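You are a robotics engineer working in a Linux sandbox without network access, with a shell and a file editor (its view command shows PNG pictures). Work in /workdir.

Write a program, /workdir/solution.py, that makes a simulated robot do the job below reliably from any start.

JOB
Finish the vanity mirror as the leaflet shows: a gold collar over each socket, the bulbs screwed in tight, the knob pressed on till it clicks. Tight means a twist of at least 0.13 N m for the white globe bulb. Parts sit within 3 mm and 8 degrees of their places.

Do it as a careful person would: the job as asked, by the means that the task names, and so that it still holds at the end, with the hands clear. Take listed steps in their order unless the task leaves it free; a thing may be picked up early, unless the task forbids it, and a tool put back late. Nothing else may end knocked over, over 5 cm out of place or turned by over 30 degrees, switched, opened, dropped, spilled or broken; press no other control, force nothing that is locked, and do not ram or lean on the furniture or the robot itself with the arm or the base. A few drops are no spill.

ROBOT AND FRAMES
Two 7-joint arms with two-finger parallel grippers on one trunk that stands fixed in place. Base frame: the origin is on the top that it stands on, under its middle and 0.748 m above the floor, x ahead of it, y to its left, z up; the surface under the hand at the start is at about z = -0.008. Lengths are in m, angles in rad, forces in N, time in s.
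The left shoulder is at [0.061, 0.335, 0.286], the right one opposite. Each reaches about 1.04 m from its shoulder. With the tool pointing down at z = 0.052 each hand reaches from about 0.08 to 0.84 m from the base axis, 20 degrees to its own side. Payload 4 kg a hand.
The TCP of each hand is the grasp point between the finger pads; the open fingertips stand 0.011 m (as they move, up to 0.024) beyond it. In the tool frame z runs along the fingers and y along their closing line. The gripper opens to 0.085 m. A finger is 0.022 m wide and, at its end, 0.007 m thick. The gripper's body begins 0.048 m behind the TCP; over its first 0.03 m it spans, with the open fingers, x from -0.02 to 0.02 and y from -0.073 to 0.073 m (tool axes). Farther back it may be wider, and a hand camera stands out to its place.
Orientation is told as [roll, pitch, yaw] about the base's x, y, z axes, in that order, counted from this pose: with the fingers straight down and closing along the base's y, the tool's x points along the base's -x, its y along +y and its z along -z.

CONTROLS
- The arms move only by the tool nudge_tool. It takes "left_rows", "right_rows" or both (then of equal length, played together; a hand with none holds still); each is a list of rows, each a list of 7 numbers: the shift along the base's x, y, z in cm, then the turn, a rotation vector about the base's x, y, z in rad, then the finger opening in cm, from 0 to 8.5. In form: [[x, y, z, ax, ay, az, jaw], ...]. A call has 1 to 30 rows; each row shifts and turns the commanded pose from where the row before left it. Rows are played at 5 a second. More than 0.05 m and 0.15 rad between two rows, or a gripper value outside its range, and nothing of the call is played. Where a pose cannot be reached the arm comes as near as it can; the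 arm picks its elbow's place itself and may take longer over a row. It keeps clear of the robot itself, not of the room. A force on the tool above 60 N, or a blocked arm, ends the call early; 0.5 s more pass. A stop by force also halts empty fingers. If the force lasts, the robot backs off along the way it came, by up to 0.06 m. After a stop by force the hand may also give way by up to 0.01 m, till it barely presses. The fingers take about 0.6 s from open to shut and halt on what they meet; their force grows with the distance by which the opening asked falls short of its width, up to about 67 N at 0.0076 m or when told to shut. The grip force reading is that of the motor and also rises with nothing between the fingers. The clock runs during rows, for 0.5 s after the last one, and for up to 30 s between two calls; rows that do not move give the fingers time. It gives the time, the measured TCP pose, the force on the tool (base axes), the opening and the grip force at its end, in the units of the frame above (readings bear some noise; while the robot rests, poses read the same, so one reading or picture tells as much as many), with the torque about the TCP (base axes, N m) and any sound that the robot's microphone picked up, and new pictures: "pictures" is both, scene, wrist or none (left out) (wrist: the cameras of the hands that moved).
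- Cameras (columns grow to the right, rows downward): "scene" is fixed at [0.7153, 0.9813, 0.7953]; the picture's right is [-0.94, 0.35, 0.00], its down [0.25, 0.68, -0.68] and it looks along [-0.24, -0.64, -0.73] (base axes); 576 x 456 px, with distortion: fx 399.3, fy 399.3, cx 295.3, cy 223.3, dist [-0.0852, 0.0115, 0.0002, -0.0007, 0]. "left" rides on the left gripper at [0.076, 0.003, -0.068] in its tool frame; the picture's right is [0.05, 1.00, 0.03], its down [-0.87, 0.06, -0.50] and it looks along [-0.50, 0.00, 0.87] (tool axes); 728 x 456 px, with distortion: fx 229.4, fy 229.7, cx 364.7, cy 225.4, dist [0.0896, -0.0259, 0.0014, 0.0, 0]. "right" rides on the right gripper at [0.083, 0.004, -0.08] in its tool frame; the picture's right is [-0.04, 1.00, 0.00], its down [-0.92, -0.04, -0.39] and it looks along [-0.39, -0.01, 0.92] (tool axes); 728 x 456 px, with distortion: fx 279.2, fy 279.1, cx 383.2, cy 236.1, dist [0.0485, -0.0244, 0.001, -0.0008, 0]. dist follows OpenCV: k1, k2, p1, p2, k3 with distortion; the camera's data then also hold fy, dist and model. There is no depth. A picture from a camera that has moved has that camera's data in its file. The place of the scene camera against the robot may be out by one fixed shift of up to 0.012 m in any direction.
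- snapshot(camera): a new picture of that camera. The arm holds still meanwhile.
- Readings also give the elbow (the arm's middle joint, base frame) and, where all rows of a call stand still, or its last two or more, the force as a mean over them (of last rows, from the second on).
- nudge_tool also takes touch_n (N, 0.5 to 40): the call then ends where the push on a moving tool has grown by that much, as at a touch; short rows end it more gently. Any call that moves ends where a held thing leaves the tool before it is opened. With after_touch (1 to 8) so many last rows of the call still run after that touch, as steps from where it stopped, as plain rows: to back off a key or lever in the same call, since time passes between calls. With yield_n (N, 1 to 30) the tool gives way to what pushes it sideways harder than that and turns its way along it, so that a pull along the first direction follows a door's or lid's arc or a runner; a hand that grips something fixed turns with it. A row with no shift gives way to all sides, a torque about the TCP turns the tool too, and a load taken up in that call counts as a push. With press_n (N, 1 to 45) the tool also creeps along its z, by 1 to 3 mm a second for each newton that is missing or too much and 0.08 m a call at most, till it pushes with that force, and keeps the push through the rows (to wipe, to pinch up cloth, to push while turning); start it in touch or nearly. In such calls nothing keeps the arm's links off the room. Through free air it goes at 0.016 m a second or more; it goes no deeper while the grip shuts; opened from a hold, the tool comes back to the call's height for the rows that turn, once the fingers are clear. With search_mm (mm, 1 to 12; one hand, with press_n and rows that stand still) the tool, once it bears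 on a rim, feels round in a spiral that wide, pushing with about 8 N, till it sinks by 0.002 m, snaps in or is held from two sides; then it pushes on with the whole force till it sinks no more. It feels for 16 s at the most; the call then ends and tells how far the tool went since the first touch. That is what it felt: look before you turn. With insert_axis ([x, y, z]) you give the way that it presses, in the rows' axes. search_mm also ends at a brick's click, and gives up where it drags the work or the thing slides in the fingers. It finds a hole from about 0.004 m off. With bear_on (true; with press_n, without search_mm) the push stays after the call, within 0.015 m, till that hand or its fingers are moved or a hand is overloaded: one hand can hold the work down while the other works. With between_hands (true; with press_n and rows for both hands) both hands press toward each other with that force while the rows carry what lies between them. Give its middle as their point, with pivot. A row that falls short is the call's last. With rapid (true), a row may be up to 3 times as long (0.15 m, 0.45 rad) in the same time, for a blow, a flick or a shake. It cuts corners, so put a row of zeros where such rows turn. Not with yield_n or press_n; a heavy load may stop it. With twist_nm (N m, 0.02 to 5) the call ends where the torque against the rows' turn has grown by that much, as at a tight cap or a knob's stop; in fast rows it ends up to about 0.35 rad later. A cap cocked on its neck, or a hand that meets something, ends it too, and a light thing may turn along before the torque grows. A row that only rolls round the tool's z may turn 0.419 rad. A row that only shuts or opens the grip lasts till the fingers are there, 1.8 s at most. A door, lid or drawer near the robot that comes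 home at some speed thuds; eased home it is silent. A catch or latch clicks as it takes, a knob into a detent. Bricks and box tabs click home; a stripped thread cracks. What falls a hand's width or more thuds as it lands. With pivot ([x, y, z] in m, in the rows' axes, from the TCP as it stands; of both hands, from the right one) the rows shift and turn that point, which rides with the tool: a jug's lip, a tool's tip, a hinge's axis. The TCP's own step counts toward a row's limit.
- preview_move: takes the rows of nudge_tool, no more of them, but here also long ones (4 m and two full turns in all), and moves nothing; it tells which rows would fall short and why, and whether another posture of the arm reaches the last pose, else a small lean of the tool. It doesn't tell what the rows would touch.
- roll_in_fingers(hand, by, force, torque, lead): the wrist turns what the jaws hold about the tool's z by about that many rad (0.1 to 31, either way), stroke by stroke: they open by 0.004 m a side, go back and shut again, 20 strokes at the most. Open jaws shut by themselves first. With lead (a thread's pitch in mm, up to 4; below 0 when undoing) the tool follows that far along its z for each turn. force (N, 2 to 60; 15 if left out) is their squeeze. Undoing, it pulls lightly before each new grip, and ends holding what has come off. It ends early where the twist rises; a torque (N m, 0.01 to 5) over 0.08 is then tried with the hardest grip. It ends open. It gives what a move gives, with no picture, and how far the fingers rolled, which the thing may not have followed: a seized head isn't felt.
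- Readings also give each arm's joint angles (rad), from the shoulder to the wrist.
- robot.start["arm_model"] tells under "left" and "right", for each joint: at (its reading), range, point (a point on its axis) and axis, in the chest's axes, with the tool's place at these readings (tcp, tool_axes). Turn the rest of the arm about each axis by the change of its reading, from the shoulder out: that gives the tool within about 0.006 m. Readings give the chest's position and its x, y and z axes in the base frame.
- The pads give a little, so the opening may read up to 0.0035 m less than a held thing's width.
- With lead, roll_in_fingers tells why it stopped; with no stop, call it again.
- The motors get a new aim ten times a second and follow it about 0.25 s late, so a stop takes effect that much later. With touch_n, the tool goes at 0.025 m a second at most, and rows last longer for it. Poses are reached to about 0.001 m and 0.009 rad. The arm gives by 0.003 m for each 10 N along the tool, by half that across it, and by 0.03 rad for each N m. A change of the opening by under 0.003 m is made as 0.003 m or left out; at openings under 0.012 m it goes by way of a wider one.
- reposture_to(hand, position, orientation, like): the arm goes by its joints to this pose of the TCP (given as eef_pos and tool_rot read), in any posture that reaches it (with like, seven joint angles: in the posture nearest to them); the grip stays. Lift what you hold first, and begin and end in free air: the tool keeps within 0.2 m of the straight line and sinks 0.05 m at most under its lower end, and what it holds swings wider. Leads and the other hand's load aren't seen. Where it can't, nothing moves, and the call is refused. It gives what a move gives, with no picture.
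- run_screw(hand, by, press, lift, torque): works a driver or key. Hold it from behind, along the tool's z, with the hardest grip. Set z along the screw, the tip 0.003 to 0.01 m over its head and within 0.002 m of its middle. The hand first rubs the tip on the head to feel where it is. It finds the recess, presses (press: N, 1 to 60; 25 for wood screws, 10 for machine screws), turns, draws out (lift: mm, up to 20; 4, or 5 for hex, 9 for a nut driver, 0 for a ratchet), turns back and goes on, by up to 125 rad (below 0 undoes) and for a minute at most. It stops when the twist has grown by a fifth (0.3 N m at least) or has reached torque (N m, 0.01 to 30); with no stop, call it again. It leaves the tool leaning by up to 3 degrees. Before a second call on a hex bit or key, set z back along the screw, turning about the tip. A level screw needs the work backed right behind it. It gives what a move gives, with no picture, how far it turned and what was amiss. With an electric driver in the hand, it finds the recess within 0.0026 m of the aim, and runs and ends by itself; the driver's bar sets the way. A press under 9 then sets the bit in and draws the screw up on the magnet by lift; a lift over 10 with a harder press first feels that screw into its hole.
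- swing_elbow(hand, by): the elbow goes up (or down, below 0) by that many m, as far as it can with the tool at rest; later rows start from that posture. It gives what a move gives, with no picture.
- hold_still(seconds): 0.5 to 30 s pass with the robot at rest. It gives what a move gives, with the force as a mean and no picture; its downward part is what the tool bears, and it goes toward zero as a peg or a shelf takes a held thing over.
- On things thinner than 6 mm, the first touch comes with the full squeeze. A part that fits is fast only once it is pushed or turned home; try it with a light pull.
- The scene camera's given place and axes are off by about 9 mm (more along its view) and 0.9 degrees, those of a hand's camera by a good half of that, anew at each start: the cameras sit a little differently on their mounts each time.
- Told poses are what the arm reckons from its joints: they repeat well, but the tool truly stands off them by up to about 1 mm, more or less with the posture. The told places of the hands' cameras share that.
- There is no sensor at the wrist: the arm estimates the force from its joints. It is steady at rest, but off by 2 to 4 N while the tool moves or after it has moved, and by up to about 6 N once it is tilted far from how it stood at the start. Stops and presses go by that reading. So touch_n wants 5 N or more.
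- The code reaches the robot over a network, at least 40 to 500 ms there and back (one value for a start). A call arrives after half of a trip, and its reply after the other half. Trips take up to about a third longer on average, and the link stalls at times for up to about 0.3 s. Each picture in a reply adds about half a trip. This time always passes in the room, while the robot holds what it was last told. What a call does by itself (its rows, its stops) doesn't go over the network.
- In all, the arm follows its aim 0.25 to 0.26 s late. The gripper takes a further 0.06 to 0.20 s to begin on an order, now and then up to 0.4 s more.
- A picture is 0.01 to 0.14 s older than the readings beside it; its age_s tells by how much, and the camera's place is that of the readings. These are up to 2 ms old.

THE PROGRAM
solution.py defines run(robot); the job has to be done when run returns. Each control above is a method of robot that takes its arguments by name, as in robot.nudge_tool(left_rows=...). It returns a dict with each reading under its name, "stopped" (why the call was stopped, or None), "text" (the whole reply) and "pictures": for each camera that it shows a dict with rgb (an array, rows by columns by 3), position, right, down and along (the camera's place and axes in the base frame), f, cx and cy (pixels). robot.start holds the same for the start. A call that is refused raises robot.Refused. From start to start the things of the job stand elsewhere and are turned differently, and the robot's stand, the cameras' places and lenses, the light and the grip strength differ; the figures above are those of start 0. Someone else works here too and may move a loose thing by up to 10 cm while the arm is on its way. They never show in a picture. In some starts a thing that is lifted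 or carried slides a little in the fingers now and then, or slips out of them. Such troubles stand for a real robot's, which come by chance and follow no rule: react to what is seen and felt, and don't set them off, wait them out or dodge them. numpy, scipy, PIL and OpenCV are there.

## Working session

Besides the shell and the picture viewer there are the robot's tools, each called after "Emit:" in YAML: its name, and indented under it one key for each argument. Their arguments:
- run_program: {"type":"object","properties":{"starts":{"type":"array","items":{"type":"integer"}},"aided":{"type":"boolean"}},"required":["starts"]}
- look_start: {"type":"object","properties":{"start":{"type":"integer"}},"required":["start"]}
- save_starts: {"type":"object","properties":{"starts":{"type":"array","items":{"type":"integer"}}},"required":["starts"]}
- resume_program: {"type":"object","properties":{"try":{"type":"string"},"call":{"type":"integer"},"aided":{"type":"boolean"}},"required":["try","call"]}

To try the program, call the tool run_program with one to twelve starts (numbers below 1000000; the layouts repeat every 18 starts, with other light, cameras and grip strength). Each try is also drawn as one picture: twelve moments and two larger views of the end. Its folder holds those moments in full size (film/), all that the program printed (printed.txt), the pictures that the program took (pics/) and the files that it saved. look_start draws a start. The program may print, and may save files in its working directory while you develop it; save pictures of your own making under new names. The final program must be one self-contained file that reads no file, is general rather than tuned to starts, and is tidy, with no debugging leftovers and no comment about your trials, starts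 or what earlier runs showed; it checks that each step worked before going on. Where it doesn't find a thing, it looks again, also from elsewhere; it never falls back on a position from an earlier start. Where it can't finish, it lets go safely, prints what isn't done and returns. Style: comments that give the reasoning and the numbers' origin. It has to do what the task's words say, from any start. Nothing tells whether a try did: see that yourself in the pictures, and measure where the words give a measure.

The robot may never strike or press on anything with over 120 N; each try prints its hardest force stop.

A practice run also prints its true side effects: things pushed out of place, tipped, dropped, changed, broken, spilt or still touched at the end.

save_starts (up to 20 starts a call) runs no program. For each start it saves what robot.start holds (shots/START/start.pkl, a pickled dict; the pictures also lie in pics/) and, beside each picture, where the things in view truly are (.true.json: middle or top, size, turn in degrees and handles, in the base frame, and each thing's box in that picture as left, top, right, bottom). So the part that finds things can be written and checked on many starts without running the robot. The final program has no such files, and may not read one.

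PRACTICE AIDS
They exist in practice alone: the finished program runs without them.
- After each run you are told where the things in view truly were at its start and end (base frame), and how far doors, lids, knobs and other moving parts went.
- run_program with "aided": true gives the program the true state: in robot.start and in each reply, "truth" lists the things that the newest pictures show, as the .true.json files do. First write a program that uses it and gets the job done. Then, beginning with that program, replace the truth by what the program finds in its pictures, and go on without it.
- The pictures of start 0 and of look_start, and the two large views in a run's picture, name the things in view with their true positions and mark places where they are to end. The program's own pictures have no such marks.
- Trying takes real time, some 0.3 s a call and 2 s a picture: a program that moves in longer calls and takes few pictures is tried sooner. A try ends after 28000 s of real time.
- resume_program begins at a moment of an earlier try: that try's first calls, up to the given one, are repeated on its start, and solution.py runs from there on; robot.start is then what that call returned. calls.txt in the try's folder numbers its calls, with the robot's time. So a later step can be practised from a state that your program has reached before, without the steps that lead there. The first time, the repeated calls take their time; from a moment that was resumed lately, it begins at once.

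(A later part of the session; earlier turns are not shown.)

```bash
cd /workdir && ls && ls dev runs && cat mk.sh && cat src/p1.py
```

```text
dev
mk.sh
pics
runs
shots
solution.py
src
src_v1
start0
v
dev:
a1.py
a2.py
a3.py
a4.py
a5.py
a6.py
a7.py
a8.py
a9.py
b1.py
b2.py
b3.py
ba0.py
base.py
cal0.pkl
cal1.pkl
cal12.pkl
cal4.pkl
cal7.pkl
cal9.pkl
cam.py
col.py
e1.py
e2.py
e3.py
e4.py
e5.py
e6.py
e7.py
ed.py
lg.py
m1.py
m2.py
mont.py
new0.pkl
new1.pkl
new12.pkl
new4.pkl
new7.pkl
new9.pkl
sm.py
smoke.py
t1.py
t2.py
t3.py
t4.py
t5.py
t6.py
wrap.py

runs:
002_start6
003_start0
005_start0
005_start1
005_start12
005_start4
005_start7
005_start9
006_start0
007_start0
008_start0
009_start0
009_start1
009_start2
009_start3
009_start4
009_start5
009_start6
009_start7
010_start0
011_start2
012_start2
012_start5
012_start8
013_start5
014_start5
015_start100
015_start101
015_start102
015_start103
015_start104
015_start105
016_start106
016_start107
016_start108
016_start109
016_start110
016_start111
016_start112
016_start114
#!/bin/bash
# mk.sh final | dev [extra files]
cd /workdir
cat src/p1.py src/p2.py src/p3.py > src/sol.py
if [ "$1" = final ]; then cp src/sol.py solution.py; else shift; cat src/sol.py dev/wrap.py "$@" > solution.py; fi
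python3 -c "import ast;ast.parse(open('solution.py').read())" && wc -l src/sol.py
"""Finishes the vanity mirror with the left arm, in the leaflet's order: collars, knob, bulbs.

The hand's camera first calibrates itself on the mirror's six sockets, which also gives the
table's height and the size of the kit.  Each part is then measured from close by, gripped,
measured again in the fingers, lowered by touch and checked in a last picture.  A step that
fails starts over from a new look at the table.

Lengths are in metres.  Sizes are those of the kit at scale 1, measured in close-up pictures;
all parts of one kit share one scale, which the calibration finds.
"""
from dataclasses import dataclass, replace
from functools import cached_property

import cv2
import numpy as np
from scipy import ndimage
from scipy.optimize import least_squares
from scipy.spatial.transform import Rotation

MM = 0.001
SURE = 1e-6                             # the doubt about a quantity that a fit is to leave alone
UP = np.array([0.0, 0.0, 1.0])

# The mirror, in its own axes: heights count from the table, the shaft lies toward -y.
TABLE_GUESS = -0.008                    # the task's figure, good to about 1 cm
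MIRROR_HALF = (130 * MM, 120 * MM)
GLASS = (-74 * MM, 74 * MM, -63 * MM, 109 * MM)     # outer edge of its gold frame
SOCKETS = np.array([[x, y] for x in (-102, 102) for y in (-85, 0, 85)]) * MM
SHAFT = np.array([0, -92]) * MM
FACE, NUT_TOP, SHAFT_TOP, BORE_TOP, SOCKET_TOP = np.array([28, 30, 38.7, 44.5, 46]) * MM

# Colours are compared as logarithms of R, G and B: differences between neighbouring patches
# then depend neither on the exposure nor on the camera's colour cast.
LIGHT = np.float32([1, 1, 1]) / 3
YELLOW = np.float32([0.5, 0.5, -1])
PINK = np.float32([1.2, -2, 0.8])


@dataclass(frozen=True, eq=False)
class Shape:
    """An upright cylinder; of a bulb, the globe.  Its place is that of its middle."""
    name: str
    radius: float
    half_height: float
    bevel: float
    edge: np.ndarray        # the colour that grows outward across its outline; None for any
    contrast: float         # the least likeness that counts: about half of what it usually shows


BORE = Shape("socket", 7.3 * MM, 0.0, 0.0, LIGHT - YELLOW / 3, 0.15)
COLLAR = Shape("collar", 17.8 * MM, 8 * MM, 1.0 * MM, -YELLOW, 0.13)
KNOB = Shape("knob", 11.8 * MM, 8.5 * MM, 0.5 * MM, LIGHT, 0.35)
BULB = Shape("bulb", 20.3 * MM, 20.3 * MM, 0.0, None, 0.14)
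STEM = 42 * MM                          # from the globe's middle to the bulb's tip
TRAY_FLOOR, TRAY_RIM, GLOBE_IN_TRAY = np.array([3.7, 15, 48]) * MM
GLOBE_LOOSE, GLOBE_TIGHT = np.array([80, 72]) * MM      # in a socket, before and after screwing
PITCH = 2.8 * MM


def unit(vectors):
    return vectors / np.linalg.norm(vectors, axis=-1, keepdims=True)


def heading(angle):
    """Level unit vectors at these angles from the base's x."""
    return np.stack([np.cos(angle), np.sin(angle), np.zeros_like(angle)], -1)


def ring(count):
    return heading(np.arange(count) * 2 * np.pi / count)


def apart(a, b):
    """Distance seen from above."""
    return np.linalg.norm(np.asarray(a)[..., :2] - np.asarray(b)[..., :2], axis=-1)


def grid(middle, half, step, yaw=0.0):
    """A level square of points; rows run along its y, columns along its x."""
    count = round(half / step)
    ticks = np.arange(-count, count + 1) * step
    return (middle + ticks[None, :, None] * heading(yaw)
            + ticks[:, None, None] * heading(yaw + np.pi / 2))


def robust_solve(matrix, values, spread):
    """Least squares that shrugs off stray edges; spread is each unknown's expected size."""
    weights = np.ones(len(values))
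    for tolerance in np.array([2, 1, 0.6, 0.4, 0.3, 0.3, 0.3]) * MM:
        rows = np.vstack([matrix * weights[:, None], np.diag(MM / np.asarray(spread))])
        wanted = np.r_[values * weights, np.zeros(len(spread))]
        answer = np.linalg.lstsq(rows, wanted, rcond=None)[0]
        misses = values - matrix @ answer
        weights = 1 / np.hypot(1, misses / tolerance)
    return answer, misses


@dataclass(frozen=True)
class Mirror:
    x: float
    y: float
    table: float
    yaw: float
    scale: float

    def point(self, xy, height):
        """Base frame place of points given in the mirror's own axes."""
        xy = np.asarray(xy, float)
        offset = (xy[..., :1] * heading(self.yaw) + xy[..., 1:] * heading(self.yaw + np.pi / 2)
                  + height * UP)
        return np.array([self.x, self.y, self.table]) + self.scale * offset

    def turned(self, angle, pivot):
        """The mirror turned about one of its own points."""
        other = replace(self, yaw=self.yaw + angle)
        return other.shifted(self.point(pivot, 0) - other.point(pivot, 0))

    def shifted(self, shift):
        return replace(self, x=self.x + shift[0], y=self.y + shift[1])

    def level(self, height):
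        return self.table + self.scale * height

    def covers(self, points, margin=0.0):
        offset = (points - self.point((0, 0), 0)) / self.scale
        return ((abs(offset @ heading(self.yaw)) < MIRROR_HALF[0] + margin)
                & (abs(offset @ heading(self.yaw + np.pi / 2)) < MIRROR_HALF[1] + margin))


# ---------------------------------------------------------------------------------- seeing

def fingertip(opening):
    """How far the fingertips stand beyond the TCP: they swing back as the jaws open."""
    return np.interp(opening, [0.024, 0.035, 0.045, 0.06, 0.085],
                     [0.0237, 0.0228, 0.0215, 0.0187, 0.011])


class View:
    """One picture and the place it was taken from.  What the hand hides reads as NaN."""

    def __init__(self, picture, mount=np.zeros(6), hand=None):
        self.picture = picture
        self.hand = hand                # TCP, tool axes and opening, for the hand's camera
        self.remount(mount)

    def remount(self, mount):
        """Corrects the told camera pose by a shift and a turn in the camera's own axes."""
        told = np.stack([self.picture[axis] for axis in ("right", "down", "along")], 1)
        self.eye = self.picture["position"] + told @ mount[:3]
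        self.axes = told @ Rotation.from_rotvec(mount[3:]).as_matrix()

    def pixels(self, points):
        lens = self.picture
        local = (points - self.eye.astype(points.dtype)) @ self.axes.astype(points.dtype)
        depth = np.maximum(local[..., 2], MM)
        x, y = local[..., 0] / depth, local[..., 1] / depth
        k1, k2, p1, p2, k3 = map(float, lens["dist"])
        r2 = np.minimum(x * x + y * y, 3.0)     # farther out the polynomial folds back
        gain = 1 + r2 * (k1 + r2 * (k2 + r2 * k3)) + 2 * p1 * y + 2 * p2 * x
        return np.stack([float(lens["cx"]) + float(lens["f"]) * (x * gain + p2 * r2),
                         float(lens["cy"]) + float(lens["fy"]) * (y * gain + p1 * r2)], -1)

    def behind_hand(self):
        """The pixels that the gripper covers, with about 2 mm to spare."""
        tcp, tool, opening = self.hand
        tip, pad = fingertip(opening) / MM + 2, opening / 2 / MM - 1
        # Each piece spans two sections, in mm of the tool's axes: z, inner y, outer y, half x.
        pieces = [[(tip, pad, pad + 11, 13), (tip - 42, pad, pad + 28, 15)],       # finger
                  [(tip - 42, pad + 4, pad + 32, 20), (-48, 8, 73, 21)],           # its links
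                  [(-46, 0, 73, 22), (-62, 0, 73, 40)]]                            # body
        mask = np.zeros(self.picture["rgb"].shape[:2], np.uint8)
        for piece in pieces:
            for side in (-1, 1):
                corners = np.array([[x, side * y, z] for z, inner, outer, half in piece
                                    for x in (-half, half) for y in (inner, outer)]) * MM
                hull = cv2.convexHull(np.int32(self.pixels(tcp + corners @ tool.T).round()))
                cv2.fillConvexPoly(mask, hull, 1)
        return mask > 0

    @cached_property
    def rgb(self):
        image = np.float32(self.picture["rgb"])
        if self.hand is not None:
            image[self.behind_hand()] = np.nan
        return image

    @cached_property
    def log(self):
        # The added 6 keeps the grain of black things small.
        return np.log(cv2.GaussianBlur(self.rgb, (3, 3), 0.8) + 6)

    @cached_property
    def usual_pink(self):
        return np.nanpercentile(self.log[::8, ::8] @ PINK, 35)

    def sample(self, image, points):
        """The image's colours where these points (any array of them) are seen."""
        flat = np.float32(self.pixels(points)).reshape(len(points), -1, 2)
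        colours = cv2.remap(image, np.clip(flat, -9, 9999), None, cv2.INTER_LINEAR,
                            borderValue=(np.nan,) * 3)
        return colours.reshape(points.shape)

    def edges(self, points, outward, span, colour):
        """How far outward of each point, within span, the colour grows fastest; else NaN.

        With no colour any change counts: a white globe may be lighter or darker than its ground.
        """
        pixel = np.linalg.norm(points.mean(0) - self.eye) / self.picture["f"]
        step = pixel / 4
        count = int(span / step) + 6
        offsets = np.arange(-count, count + 1) * step
        colours = self.sample(self.rgb, points[:, None] + offsets[:, None] * outward[:, None])
        slope = ndimage.gaussian_filter(colours, (0.7, 3, 0), order=(0, 1, 0), truncate=2,
                                        mode=("wrap", "nearest", "nearest"))[:, 5:-5]
        if colour is None:
            slope = slope / (colours[:, 5:-5] + 6)
            strength = np.sqrt((slope @ LIGHT) ** 2 + (2 * slope @ YELLOW) ** 2
                               + (slope @ PINK) ** 2)
        else:
            strength = slope @ colour
        best = np.clip(np.nan_to_num(strength).argmax(1), 1, strength.shape[1] - 2)
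        before, peak, after = (strength[np.arange(len(points)), best + i] for i in (-1, 0, 1))
        found = (peak > 0) & (peak > before) & (peak >= after)
        bend = np.where(found, 2 * peak - before - after, np.nan)
        return offsets[5 + best] + step * (after - before) / (2 * bend)


def outline(shape, scale, places, eye, count):
    """Points on a shape's outline as seen from eye, and the outward direction at each."""
    places = np.asarray(places)[..., None, :]
    around = ring(count).astype(places.dtype)
    sight = places - eye.astype(places.dtype)
    radius = float(shape.radius * scale)
    if shape is not BULB:
        # Where the wall faces away its top edge bounds the shape, elsewhere its foot.
        away = (around * sight).sum(-1) + radius > 0
        points = places + radius * around
        points[..., 2] += np.where(away, 1, -1) * (shape.half_height - shape.bevel) * scale
        return points, np.broadcast_to(around, points.shape)
    sine = radius / np.linalg.norm(sight, axis=-1, keepdims=True)
    sight = unit(sight)
    across = unit(np.cross(sight, around[0]))
    rim = around[:, :1] * across + around[:, 1:2] * np.cross(sight, across)
    outward = np.sqrt(1 - sine ** 2) * rim - sine * sight
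    return places + radius * outward, outward


def fit_shape(views, shape, scale, place, span=4 * MM, height_doubt=SURE):
    """Moves a shape onto its edges in the views.

    Returns its place and the share of its outline that is borne out within 0.7 mm.
    """
    place, growth, share = np.array(place, float), 0.0, 0.0
    for reach in (span, span / 2 + MM / 2, 1.5 * MM):
        rows, offsets = [], []
        for view in views:
            points, outward = outline(shape, scale, place, view.eye, 48)
            found = view.edges(points + growth * outward, outward, reach, shape.edge)
            seen = ~np.isnan(found)
            if seen.any():
                # Only the part of a shift that is square to the line of sight shows.
                sight = points - view.eye
                normal = outward - UP * ((outward * sight).sum(1) / sight[:, 2])[:, None]
                rows.append(np.c_[normal, np.ones(48)][seen])
                offsets.append(found[seen] + growth)
        if not rows:
            return place, 0.0
        answer, misses = robust_solve(np.vstack(rows), np.concatenate(offsets),
                                      [span, span, height_doubt, MM])
        place, growth = place + answer[:3], answer[3]
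        share = np.sum(abs(misses) < 0.7 * MM) / (48 * len(rows))
    return place, share


def likeness(view, shape, scale, places):
    """How clearly the view shows the shape at each place: its contrast most of the way round."""
    points, outward = outline(shape, scale, np.float32(places), view.eye, 12)
    step = (view.sample(view.log, points - 2.5 * MM * outward)
            - view.sample(view.log, points + 2.5 * MM * outward))
    if shape is COLLAR:
        contrast = step @ YELLOW
    elif shape is BULB:
        contrast = np.sqrt(np.maximum(step @ LIGHT, 0) ** 2 + (step @ YELLOW) ** 2
                           + np.minimum(step @ PINK, 0) ** 2)
    else:
        contrast = -step @ LIGHT - abs(step @ YELLOW)
    ranked = np.sort(contrast, -1)                      # NaN sorts last
    return np.where(np.isnan(ranked[..., 8]), np.nan, ranked[..., 1:5].mean(-1))


def find_shapes(view, shape, scale, places):
    """Clearness and place of the shapes that the view shows on a grid of places."""
    score = np.nan_to_num(likeness(view, shape, scale, places))
    peaks = (score == ndimage.maximum_filter(score, 11)) & (score > shape.contrast)
    found = []
    for contrast, place in sorted(zip(score[peaks], places[peaks]), key=lambda p: -p[0])[:20]:
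        place, share = fit_shape([view], shape, scale, place)
        clearness = contrast * (0.5 + share)
        if share > 0.5 and clearness > 1.3 * shape.contrast:
            found.append((clearness, place))
    return found


def find_rims(view, middle, radius, parts, scale):
    """Direction and distance of the tray's rims from a part of this radius; middle is rim-high.

    A rim shows as a long straight edge, where the light changes by over 3 percent a
    millimetre.  A part's shadow can be as steep, but it is too short to move a line's median.
    """
    yaws, ticks = np.radians(np.arange(0, 360, 3)), np.arange(-45, 46) * MM
    steepness = np.zeros((len(yaws), len(ticks)))
    for row, yaw in zip(steepness, yaws):
        points = grid(middle, ticks[-1], MM, yaw)[::2]
        slope = np.gradient(view.sample(view.log, points) @ LIGHT, axis=1)
        for shape, place in parts:
            for z in place[2] + np.array([-1, 0, 1]) * shape.half_height * scale:
                passing = points + (view.eye - points) * (z - middle[2]) / (view.eye - middle)[2]
                slope[apart(passing, place) < shape.radius * scale + 2.5 * MM] = np.nan
        lines = (np.isfinite(slope).mean(0) > 0.4) & (ticks > radius - 3 * MM)
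        row[lines] = abs(np.nanmedian(slope[:, lines], 0))
    # The nearest edge counts, in the direction in which it is sharpest.
    weighted = (steepness * (steepness > 0.03) / np.maximum(ticks, radius) ** 2).max(1)
    peaks = (weighted > 0) & (weighted == ndimage.maximum_filter1d(weighted, 31, mode="wrap"))
    return [(heading(yaw), max(radius, ticks[row > 0.03][0]))
            for yaw, row in zip(yaws[peaks], steepness[peaks])]


def mirror_likeness(pink):
    """Scores each cell of a 5 mm map as the middle of a mirror that lies square to the map.

    The mirror shows as three broad pink bands; its glass and its surroundings are not pink.
    """
    layers = np.dstack([np.nan_to_num(pink), np.float32(~np.isnan(pink))])

    def mean(x, y, width, depth):                       # a patch of the mirror, in mm
        sums = cv2.blur(layers, (width // 5, depth // 5), borderType=cv2.BORDER_CONSTANT)
        means = sums[..., 0] / np.where(sums[..., 1] > 0.3, sums[..., 1], np.nan)
        return np.roll(means, (-y // 5, -x // 5), (0, 1))

    bands = np.array([mean(-100, 0, 45, 225), mean(100, 0, 45, 225), mean(0, -90, 155, 45)])
    rest = np.array([mean(0, 25, 135, 155), mean(-145, 0, 15, 225), mean(145, 0, 15, 225),
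                     mean(0, -135, 245, 15), mean(0, 135, 245, 15)])
    rest = np.where(np.isnan(rest), rest[0], rest)
    return np.nan_to_num((bands.min(0) + bands.mean(0) - rest.max(0) - rest.mean(0)) / 2, nan=-1)


def spot_mirror(view, middle, half, scale=1.0, yaws=np.radians(np.arange(0, 360, 3))):
    """The likeliest mirror near a point of the table, to about 1 cm, and how clear it is."""
    best, best_score = None, -np.inf
    for yaw in yaws:
        points = grid(middle + scale * FACE * UP, half, 5 * MM * scale, yaw)
        colours = view.sample(view.log, np.float32(points))
        pink = np.clip(colours @ PINK - view.usual_pink, 0, 0.4)
        # Purple cloth is just as poor in green, but holds more blue than red.
        score = mirror_likeness(pink * (colours[..., 0] > colours[..., 2]))
        at = np.unravel_index(score.argmax(), score.shape)
        if score[at] > best_score:
            best, best_score = Mirror(*points[at][:2], middle[2], yaw, scale), score[at]
    return best, best_score


def fit_frame(view, mirror, span, scale_doubt=SURE):
    """Moves the mirror onto the gold frame of its glass; also gives the share borne out."""
    left, right, low, high = GLASS
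    corners = np.array([[left, low], [right, low], [right, high], [left, high], [left, low]])
    along = np.linspace(0.06, 0.94, 24)[:, None]
    frame = np.vstack([a + along * (b - a) for a, b in zip(corners, corners[1:])])
    share = 0.0
    for reach in (span, span / 3 + MM, 2 * MM):
        points = mirror.point(frame, FACE)
        outward = heading(mirror.yaw + np.repeat([-1, 0, 1, 2], 24) * np.pi / 2)
        offsets = view.edges(points, outward, reach, PINK - YELLOW)
        seen = ~np.isnan(offsets)
        lever = points - mirror.point((0, 0), FACE)
        rows = np.c_[outward[:, :2], np.cross(lever, outward)[:, 2], (lever * outward).sum(1)]
        (dx, dy, turn, growth), misses = robust_solve(rows[seen], offsets[seen],
                                                      [span, span, 0.1, scale_doubt])
        mirror = Mirror(mirror.x + dx, mirror.y + dy, mirror.table, mirror.yaw + turn,
                        mirror.scale * (1 + growth))
        share = np.sum(abs(misses) < 1.5 * MM) / len(frame)
    return mirror, share


def find_near(view, shape, scale, expected, span):
    """The shape's place within span of where it is expected; None unless it shows clearly."""
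    # Beyond 50 degrees from the vertical the near rim of a socket hides its bore's edge.
    if unit(view.eye - expected)[2] < np.cos(np.radians(50)):
        return None
    places = grid(expected, span, MM)
    score = np.nan_to_num(likeness(view, shape, scale, places), nan=-1)
    likeliest = places[np.unravel_index(score.argmax(), score.shape)]
    place, share = max((fit_shape([view], shape, scale, start, 2 * MM)
                        for start in (likeliest, expected)), key=lambda fit: fit[1])
    return place if score.max() > shape.contrast and share > 0.75 else None


def calibrate(views, mirror):
    """Fits the camera's mount and the mirror's place, height and scale to the six bores.

    The told place of the camera is out by many millimetres, but by the same in every
    picture; views from several sides and leans tell that error from the mirror's place.
    """
    mount = np.zeros(6)
    for rough in (True, False, False):
        sightings = []
        for view in views:
            guess = fit_frame(view, mirror, 16 * MM, 0.1)[0] if rough else mirror
            for socket, expected in enumerate(guess.point(SOCKETS, BORE_TOP)):
                bore = find_near(view, BORE, guess.scale, expected, (8 if rough else 2) * MM)
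                if bore is not None:
                    sightings.append((view, socket, view.pixels(bore)))
        if len(sightings) < 18:
            return None

        def misses(unknowns):
            bores = Mirror(*unknowns[:5]).point(SOCKETS, BORE_TOP)
            for view in views:
                view.remount(unknowns[5:])
            return np.concatenate([view.pixels(bores[socket]) - pixel
                                   for view, socket, pixel in sightings] + [10 * unknowns[5:]])

        first = [mirror.x, mirror.y, mirror.table, mirror.yaw, mirror.scale, *mount]
        answer = least_squares(misses, first, loss="soft_l1", f_scale=0.5, x_scale=0.01).x
        error = np.median(abs(misses(answer)))
        mirror, mount = Mirror(*answer[:5]), answer[5:]
    return (mirror, mount) if error < 0.6 else None
```

```bash
cd /workdir && cat src/p2.py
```

```text
# ---------------------------------------------------------------------------------- moving

# From the arm's model: the wrist lies 0.3095 behind the TCP and keeps between 0.243 and 0.735
# from the shoulder.  About a centimetre is left at either end.
SHOULDER = np.array([0.06, 0.33, 0.286])
WRIST = np.array([0, 0, -0.3095])
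REACH = (0.255, 0.724)
OPEN = 0.085


class Setback(Exception):
    """A step went wrong and has to start over."""


def tool_axes(yaw, lean):
    """The hand leans only about its closing line, so the pads stay square to upright parts.

    A positive lean raises the camera and puts the wrist on the side that yaw points to.
    """
    return Rotation.from_euler("yz", [lean, yaw]).as_matrix() @ np.diag([-1.0, 1.0, -1.0])


def bearing(place):
    return np.arctan2(place[1] - SHOULDER[1], place[0] - SHOULDER[0])


@dataclass(frozen=True)
class Pose:
    tcp: np.ndarray
    yaw: float
    lean: float = 0.0

    @classmethod
    def putting(cls, point, place, yaw, lean=0.0):
        """The pose that puts a point, given in the tool's axes, at a place."""
        return cls(place - tool_axes(yaw, lean) @ point, yaw, lean)

    def carrying(self, points):
        return self.tcp + points @ tool_axes(self.yaw, self.lean).T

    def shifted(self, shift):
        return replace(self, tcp=self.tcp + shift)

    def at_height(self, z):
        return self.shifted((z - self.tcp[2]) * UP)

    def reachable(self):
        wrist = self.carrying(WRIST)
        # The last joint is at its stop where the yaw equals the arm's bearing; how the elbow
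        # swings moves that by some 0.3 rad.
        return (REACH[0] - MM < np.linalg.norm(wrist - SHOULDER) < REACH[1] + MM
                and 0.5 < bearing(wrist) - self.yaw < 2 * np.pi - 0.5)

    def within_reach(self):
        """This pose, moved level toward the shoulder or from it as far as the arm needs."""
        wrist = self.carrying(WRIST)
        near, far = np.sqrt(np.maximum(np.square(REACH) - (wrist[2] - SHOULDER[2]) ** 2, 0.03))
        radius = apart(wrist, SHOULDER)
        return self.shifted((np.clip(radius, near, far) - radius) * heading(bearing(wrist)))


class Arm:
    """The left arm.  Rows count from the commanded pose, which is not told, so it is tracked."""

    def __init__(self, robot):
        self.robot = robot
        self.reply = robot.start
        self.mount = np.zeros(6)
        self.opening = OPEN
        self.snaps = 0                  # how many the microphone has picked up
        self.aim = Pose(self.tcp, self.reply["left_tool_rot"][2], self.reply["left_tool_rot"][1])
        self.aim_axes = self.axes

    @property
    def tcp(self):
        return np.array(self.reply["left_eef_pos"])

    @property
    def axes(self):
        turn = Rotation.from_euler("xyz", self.reply["left_tool_rot"])
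        return turn.as_matrix() @ tool_axes(0, 0)

    @property
    def width(self):
        return self.reply["left_gripper_width"]

    @property
    def holding(self):
        """Parts are gripped by asking for at least 8 mm less than their width."""
        return self.width > self.opening + 3.5 * MM

    @property
    def push(self):
        return self.reply["left_force"][2]

    @property
    def twist(self):
        return self.reply["left_ft_torque"][2]

    def view(self):
        """The picture that came with the last reply."""
        return View(self.reply["pictures"]["left"], self.mount, (self.tcp, self.axes, self.width))

    def send(self, rows, look=False, **guard):
        rows = [[float(value) for value in (*row, self.opening * 100)] for row in rows]
        self.reply = self.robot.nudge_tool(left_rows=rows, pictures="wrist" if look else "none",
                                           **guard)
        self.snaps += "snap" in str(self.reply.get("heard"))

    def grip(self, opening, look=False):
        self.opening = min(opening, OPEN)
        self.send(np.zeros((2, 6)), look)

    def take_stock(self):
        """Corrects the tracked command, at rest in free air; readings scatter 0.4 mm about it."""
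        error = Rotation.from_matrix(self.axes @ self.aim_axes.T).as_rotvec()
        self.aim = self.aim.shifted(0.4 * (self.tcp - self.aim.tcp))
        self.aim_axes = Rotation.from_rotvec(0.4 * error).as_matrix() @ self.aim_axes

    def move(self, *goals, step=0.03, turn=0.14, look=False, **guard):
        """Goes through the goals by rows of step and turn; True if the guard stopped it."""
        path = [self.aim]
        for goal in goals:
            start = path[-1]
            shift, yaw, lean = goal.tcp - start.tcp, goal.yaw - start.yaw, goal.lean - start.lean
            count = int(max(np.linalg.norm(shift) / step, np.hypot(yaw, lean) / turn)) + 1
            between = [Pose(start.tcp + part * shift, start.yaw + part * yaw,
                            start.lean + part * lean) for part in np.arange(1, count) / count]
            path += [pose.within_reach() for pose in between] + [goal]
        if look:
            path += [path[-1]] * 2      # the arm has to be at rest for the picture
        while path:
            poses, path = path[:30], path[30:]
            if self.play(poses, look and not path, guard):
                return True
        return False

    def play(self, poses, look, guard):
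        rows, tcp, axes = [], self.aim.tcp, self.aim_axes
        for pose in poses:
            wanted = tool_axes(pose.yaw, pose.lean)
            turn = Rotation.from_matrix(wanted @ axes.T).as_rotvec()
            rows.append([*(pose.tcp - tcp) * 100, *turn])
            tcp, axes = pose.tcp, wanted
        self.send(rows, look, **guard)
        if self.reply["stopped"] is None and apart(self.tcp, tcp) < 0.01:
            self.aim, self.aim_axes = poses[-1], axes
            return False
        # After a stop the robot takes the pose that it has got to as the command.
        nearest = min(poses, key=lambda pose: abs(tool_axes(pose.yaw, pose.lean) - self.axes).sum())
        self.aim, self.aim_axes = replace(nearest, tcp=self.tcp), self.axes
        if not guard:
            raise Setback("the arm was stopped on its way")
        return True
```

```bash
cd /workdir && sed -n 1,330p src/p3.py
```

```text
def clearance(pose, points, obstacles):
    """The least gap between points of the hand and obstacles: posts of x, y, top, radius."""
    points = pose.carrying(points)[:, None]
    return np.maximum(apart(points, obstacles) - obstacles[:, 3],
                      points[..., 2] - obstacles[:, 2]).min(initial=1.0)


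def posts(tops, radius):
    tops = np.reshape(tops, (-1, 3))
    return np.c_[tops, np.full(len(tops), radius)]


# ---------------------------------------------------------------------------------- the job

YAWS = np.radians(np.arange(-400, 60, 5))
LEANS = np.linspace(-0.45, 0.45, 19)
PADS = 10 * MM * UP                     # their middle, in the tool's axes
PRESS = 24
PRESENT = 0.6           # share of an outline: a part bears out 0.7 and more, bare ground 0.55


class Missing(Setback):
    """A part is nowhere to be seen, so starting over is of no use."""


class Job:
    def __init__(self, robot):
        self.robot = robot
        self.arm = Arm(robot)
        self.mirror = None
        self.camera = (self.arm.view().eye - self.arm.tcp) @ self.arm.axes      # tool's axes
        self.loose = {COLLAR: [], KNOB: [], BULB: []}       # where parts were last seen
        self.balked = []                                    # where picking up has failed
        self.seated = set()                                 # (shape, socket) that are on
        self.origin = None                                  # the pose that took the held part
        self.hang = 0.03                                    # how far things stand under the TCP
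        self.turned = np.zeros(6)                           # how far each bulb is screwed in
        self.threads = []                                   # the same, of those that are tight

    # What is where

    def seat(self, shape, socket):
        """Where the middle of a part belongs."""
        if shape is KNOB:
            return self.mirror.point(SHAFT, NUT_TOP + KNOB.half_height)
        height = GLOBE_LOOSE if shape is BULB else FACE + COLLAR.half_height
        return self.mirror.point(SOCKETS[socket], height)

    def obstacles(self, more=(), but=None):
        """The mirror and all known parts as posts, leaving out what stands at but."""
        scale = self.mirror.scale
        parts = [(shape, place) for shape, places in self.loose.items() for place in places]
        parts += [(shape, self.seat(shape, socket)) for shape, socket in self.seated] + list(more)
        things = [posts(place + shape.half_height * scale * UP, shape.radius * scale)
                  for shape, place in parts if but is None or apart(place, but) > 15 * MM]
        face = np.mgrid[-120:121:15, -110:111:13.75].reshape(2, -1).T * MM
        return np.vstack(things + [posts(self.mirror.point(face, FACE), 11 * MM * scale),
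                                   posts(self.mirror.point(SOCKETS, SOCKET_TOP), 11 * MM * scale)])

    def hand_points(self, opening):
        """The corners of fingers, links and camera that would touch first, in the tool's axes."""
        tip, pad = fingertip(opening), opening / 2
        fingers = [[x * half, side * (pad + out), tip - back]
                   for half, out, back in np.array([[11, -1, 0], [11, 2, 0], [11, 5, 0], [11, 7, 0],
                                                    [13, 15, 19], [18, 28, 42]]) * MM
                   for x in np.linspace(-1, 1, 7) for side in (-1, 1)]
        return np.vstack([fingers, grid(self.camera + 0.02 * UP, 0.03, 0.015).reshape(-1, 3)])

    # Getting about

    def choose(self, poses, lift=0.0, opening=None, obstacles=None, side=np.zeros(3)):
        """The best reachable pose and the room that it leaves round the hand.

        Up to 5 mm, room counts most; then little lean, the camera on the given side and a
        short turn.  The costs are in units of room.
        """
        def cost(pose):
            return MM * (8 * abs(pose.lean) + 3 * heading(pose.yaw) @ side
                         + 0.3 * abs(pose.yaw - self.arm.aim.yaw))

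        enough = 5 * MM
        best, best_score, best_room = None, -np.inf, 0.0
        for pose in sorted(poses, key=cost):
            if enough - cost(pose) <= best_score:
                break
            if pose.reachable() and pose.shifted(lift * UP).reachable():
                room = enough
                if obstacles is not None:
                    room = min(room, clearance(pose, self.hand_points(opening), obstacles))
                if room - cost(pose) > best_score:
                    best, best_score, best_room = pose, room - cost(pose), room
        if best is None:
            raise Setback("out of reach")
        return best, best_room

    def travel(self, goal, look=False):
        """Goes to a pose by way of a height at which fingers and load pass over everything."""
        safe = self.obstacles()[:, 2].max() + 12 * MM + self.hang if self.mirror else 0.0
        corners = [pose.at_height(safe) for pose in (self.arm.aim, goal) if pose.tcp[2] < safe]
        self.arm.move(*(pose.within_reach() for pose in corners), goal, look=look)
        self.arm.take_stock()

    def look_at(self, place, distance, yaws=YAWS, leans=LEANS):
        """A view with place in the middle of what the fingers leave free of the picture."""
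        point = self.camera + distance * unit(np.array([-0.15, 0, 1]))
        poses = [Pose.putting(point, place, yaw, lean) for yaw in yaws for lean in leans]
        if not any(pose.reachable() for pose in poses):
            poses = [pose.within_reach() for pose in poses]
        self.travel(self.choose(poses)[0], look=True)
        return self.arm.view()

    def overviews(self, place):
        """Three views that show the table 0.4 m all round, from above the leaflet's top."""
        return [self.look_at(place, 0.4, [bearing(place) - turn]) for turn in (1.1, 3.1, 5.1)]

    # Finding the mirror

    def first_views(self):
        yield self.arm.view()
        yield View(self.robot.snapshot(camera="scene")["pictures"]["scene"])
        for angle in (0.3, 1.0, -0.3):
            yield from self.overviews(SHOULDER * [1, 1, 0] + 0.48 * heading(angle))

    def find_mirror(self):
        middle = np.array([*SHOULDER[:2], TABLE_GUESS]) + 0.4 * heading(0.0)
        for view in self.first_views():
            guess, score = spot_mirror(view, middle, 0.6, 1.0)
            if score > 0.12 and self.measure_mirror(guess.point((0, 0), 0)):
                return
        raise Setback("the mirror was not found")

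    def measure_mirror(self, middle):
        """Calibrates on the mirror that seems to lie at middle, and notes the parts round it."""
        views = self.overviews(middle + FACE * UP)
        guess, score, view = max(((*spot_mirror(view, middle, 0.35), view) for view in views),
                                 key=lambda spotted: spotted[1])
        if score < 0.12:
            return False
        guess, _ = fit_frame(view, guess, 16 * MM, 0.1)
        face = guess.point((0, 0), SOCKET_TOP)
        for turn, lean in ((4.4, 0.45), (4.4, 0), (2.8, 0), (2.8, 0.45), (1.2, 0.45), (1.2, 0)):
            views.append(self.look_at(face, 0.22, [bearing(face) - turn], LEANS[LEANS >= lean]))
        result = calibrate(views, guess)
        if result is None:
            return False
        self.mirror, self.arm.mount = result
        self.camera = (self.arm.view().eye - self.arm.tcp) @ self.arm.axes
        self.loose = self.parts_in(views[:3], face, 0.46)
        return True

    def track_mirror(self, view):
        """Follows the mirror, which slides at a touch; gives the sockets that the view shows."""
        mirror, share = fit_frame(view, self.mirror, 8 * MM)
        if share < 0.4:
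            mirror = self.mirror
        found = {}
        for socket, xy in enumerate(SOCKETS):
            marks = [] if (BULB, socket) in self.seated else [(BORE, BORE_TOP)]
            # The contact in a bore may gleam and spoil its outline; the collar then stands in.
            if marks and (COLLAR, socket) in self.seated:
                marks.append((COLLAR, FACE + COLLAR.half_height))
            for shape, height in marks:
                place = find_near(view, shape, mirror.scale, mirror.point(xy, height), 6 * MM)
                if place is not None:
                    found[socket] = place * [1, 1, 0]
                    break
        if found:
            seen, xy = np.array(list(found.values())), SOCKETS[list(found)]
            a, b = mirror.point(xy, 0) - mirror.point(xy.mean(0), 0), seen - seen.mean(0)
            turn = np.arctan2(np.cross(a, b)[:, 2].sum(), (a * b).sum() + 1e-9)
            mirror = mirror.turned(turn, xy.mean(0))
            mirror = mirror.shifted(seen.mean(0) - mirror.point(xy.mean(0), 0))
        self.mirror = mirror
        return found

    def survey(self, offset=np.zeros(3)):
        """Finds the mirror and the loose parts anew, from above its middle or beside that."""
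        middle, yaws = self.mirror.point((0, 0), 0), self.mirror.yaw + np.arange(-0.8, 0.81, 0.05)
        views = self.overviews(middle + offset + FACE * UP)
        fits = [(*fit_frame(view, guess, 12 * MM), view) for view in views for guess in
                (self.mirror, spot_mirror(view, middle, 0.3, self.mirror.scale, yaws)[0])]
        mirror, share, view = max(fits, key=lambda fit: fit[1])
        if share > 0.6:
            self.mirror = mirror
            self.track_mirror(view)
        self.loose = self.parts_in(views, middle + offset, 0.46)
        return views

    # Finding parts

    def resting_places(self, shape, middle, half):
        """A grid of the places round middle where such a part could lie."""
        places = grid(middle, half, 2 * MM)
        ground = np.where(self.mirror.covers(places), FACE, TRAY_FLOOR)
        height = GLOBE_IN_TRAY if shape is BULB else ground + shape.half_height
        places[..., 2] = self.mirror.level(height)
        return places

    def parts_in(self, views, middle, radius):
        """The loose parts round middle, the clearest of each shape first.

        Most of the views that cover a place have to agree.  That rules out the leaflet's
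        drawings and the hand's dark reflection, which seem to lie elsewhere in each.
        """
        scale, parts = self.mirror.scale, {}
        for shape in self.loose:
            places = self.resting_places(shape, middle, radius)
            found = sorted((pair for view in views
                            for pair in find_shapes(view, shape, scale, places)),
                           key=lambda pair: -pair[0])
            taken, parts[shape] = [self.seat(*part) for part in self.seated], []
            for _, place in found:
                votes = sum(apart(place, other) < shape.radius for _, other in found)
                covering = sum(np.isfinite(likeness(view, shape, scale, place[None])[0])
                               for view in views)
                if 2 * votes > covering and all(apart(place, other) > 1.5 * shape.radius
                                                for other in parts[shape] + taken):
                    parts[shape].append(place)
        return parts

    def next_part(self, shape):
        """The clearest loose part not yet failed on; if none is known, looks from five places."""
        for offset in (np.zeros(3), *0.18 * ring(4)):
            if not self.loose[shape]:
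                self.survey(offset)
        if not self.loose[shape]:
            raise Missing(f"no loose {shape.name} is in sight")
        return min(self.loose[shape],
                   key=lambda place: sum(apart(place, other) < 0.02 for other in self.balked))

    # Picking up

    def plan_grasp(self, shape, place, obstacles, shallow=False):
        """A pose that holds the part, and the room that the open fingers have there."""
        opening, half = self.arm.opening, shape.half_height * self.mirror.scale
        poses = []
        for lean in LEANS:
            if shape is BULB:
                point, height = PADS, 0.0
            else:
                # The fingertips go down till their lower corner is 2 mm over the ground.
                point, height = fingertip(opening) * UP, (2 + 11 * abs(np.sin(lean))) * MM - half
            if shallow:
                height = half - 5 * MM
            poses += [Pose.putting(point, place + height * UP, yaw, lean) for yaw in YAWS]
        return self.choose(poses, 0.06, opening, obstacles)

    def inspect(self, shape, expected):
        """Looks at a part from above; gives the view, its place, its neighbours and the rims."""
        view = self.look_at(expected, 0.2)
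        around = self.parts_in([view], expected, 0.13)
        place = min(around[shape], key=lambda other: apart(other, expected), default=None)
        if place is None or apart(place, expected) > 15 * MM:
            raise Setback(f"the {shape.name} is not where it was seen")
        parts = [(other, spot) for other, spots in around.items() for spot in spots]
        obstacles = self.obstacles(parts, but=place)
        scale, middle = self.mirror.scale, np.r_[place[:2], self.mirror.level(TRAY_RIM)]
        rims = [] if shape is BULB else find_rims(view, middle, shape.radius * scale, parts, scale)
        # A post of 1 m radius is as good as a straight wall.
        walls = posts([middle + (distance + 1) * direction for direction, distance in rims], 1.0)
        return view, place, obstacles[apart(obstacles, place) < 0.15], walls

    def confirm(self, shape, place, above):
        """The part's place by a last look from just over it: it may have been moved meanwhile.

        With the view from above, that also tells if it lies higher or lower than in its tray.
        """
        near, scale = self.arm.view(), self.mirror.scale
        found, _ = fit_shape([above, near], shape, scale, place, 3 * MM, 5 * MM)
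        # Two views agree to about 1 mm; the smaller their angle, the less that says of height.
        angle = np.linalg.norm(unit(place - above.eye) - unit(place - near.eye))
        start = found if abs(found[2] - place[2]) * angle > 1.2 * MM else place
        found, share = fit_shape([near], shape, scale, start, 3 * MM)
        if share < PRESENT or apart(found, place) > 3 * MM:
            raise Setback(f"the {shape.name} is not where it was seen")
        return found

    def pick(self, shape):
        """Grips a loose part of this shape; gives its place in the tool's axes."""
        arm, width = self.arm, 2 * shape.radius * self.mirror.scale
        expected = self.next_part(shape)
        self.balked.append(expected)
        above, place, neighbours, walls = self.inspect(shape, expected)
        arm.opening = width + (10 * MM if shape is BULB else 7 * MM)
        grasp, room = self.plan_grasp(shape, place, np.vstack([neighbours, walls]))
        cornered = room < 0 and len(walls) > 0
        if cornered:
            grasp, _ = self.plan_grasp(shape, place, neighbours, shallow=True)
        self.travel(grasp.shifted((shape.half_height + 22 * MM) * UP), look=True)
        found = self.confirm(shape, place, above)
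        grasp = grasp.shifted(found - place)
        if arm.move(grasp.at_height(arm.aim.tcp[2] - 5 * MM), grasp, step=3 * MM, touch_n=6):
            if arm.tcp[2] > grasp.tcp[2] + 3 * MM:
                raise Setback(f"the fingers met something beside the {shape.name}")
            arm.move(arm.aim.shifted(MM * UP))
        arm.grip(width - 8 * MM, look=True)
        if abs(arm.width - width + MM) > 2.5 * MM:
            raise Setback(f"the fingers did not close on the {shape.name}")
        if cornered:
            # Above the rims the fingers get only the part's top, too little to carry it by.
            away = unit((place - walls[:, :3].mean(0)) * [1, 1, 0])
            arm.move(arm.aim.shifted(14 * MM * away + MM * UP).within_reach(), step=3 * MM)
            raise Setback(f"the {shape.name} had to be drawn out of a corner first")
        self.balked.pop()
        self.loose[shape] = [other for other in self.loose[shape] if other is not expected]
        self.origin = arm.aim
        return (found - arm.tcp) @ arm.axes * [1, 0, 1]

    # Putting on

    def line_up(self, shape, socket, held, entry):
        """Looks past the held part at its seat; gives the pose that would put it there."""
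        arm = self.arm
        at_first = self.depth_in_fingers(arm.view(), shape, held)
        arm.move(arm.aim.shifted(25 * MM * UP), step=8 * MM)
        for side in (0, 0.03, -0.03):
            seat = self.seat(shape, socket)
            # With the camera over the mirror, the picture shows the glass and other sockets too.
            inward = unit((self.mirror.point((0, 0), 0) - seat) * [1, 1, 0])
            pose, _ = self.choose([Pose.putting(held, seat, yaw, self.origin.lean)
                                   for yaw in YAWS],
                                  0.06, arm.width + 8 * MM, self.obstacles(but=seat), inward)
            back = tool_axes(pose.yaw, pose.lean) @ [-5 * MM, side, -45 * MM]
            self.travel(pose.shifted(entry * UP + back).within_reach(), look=True)
            if not arm.holding:
                raise Setback(f"the {shape.name} slipped out of the fingers")
            view = arm.view()
            found = self.track_mirror(view)
```

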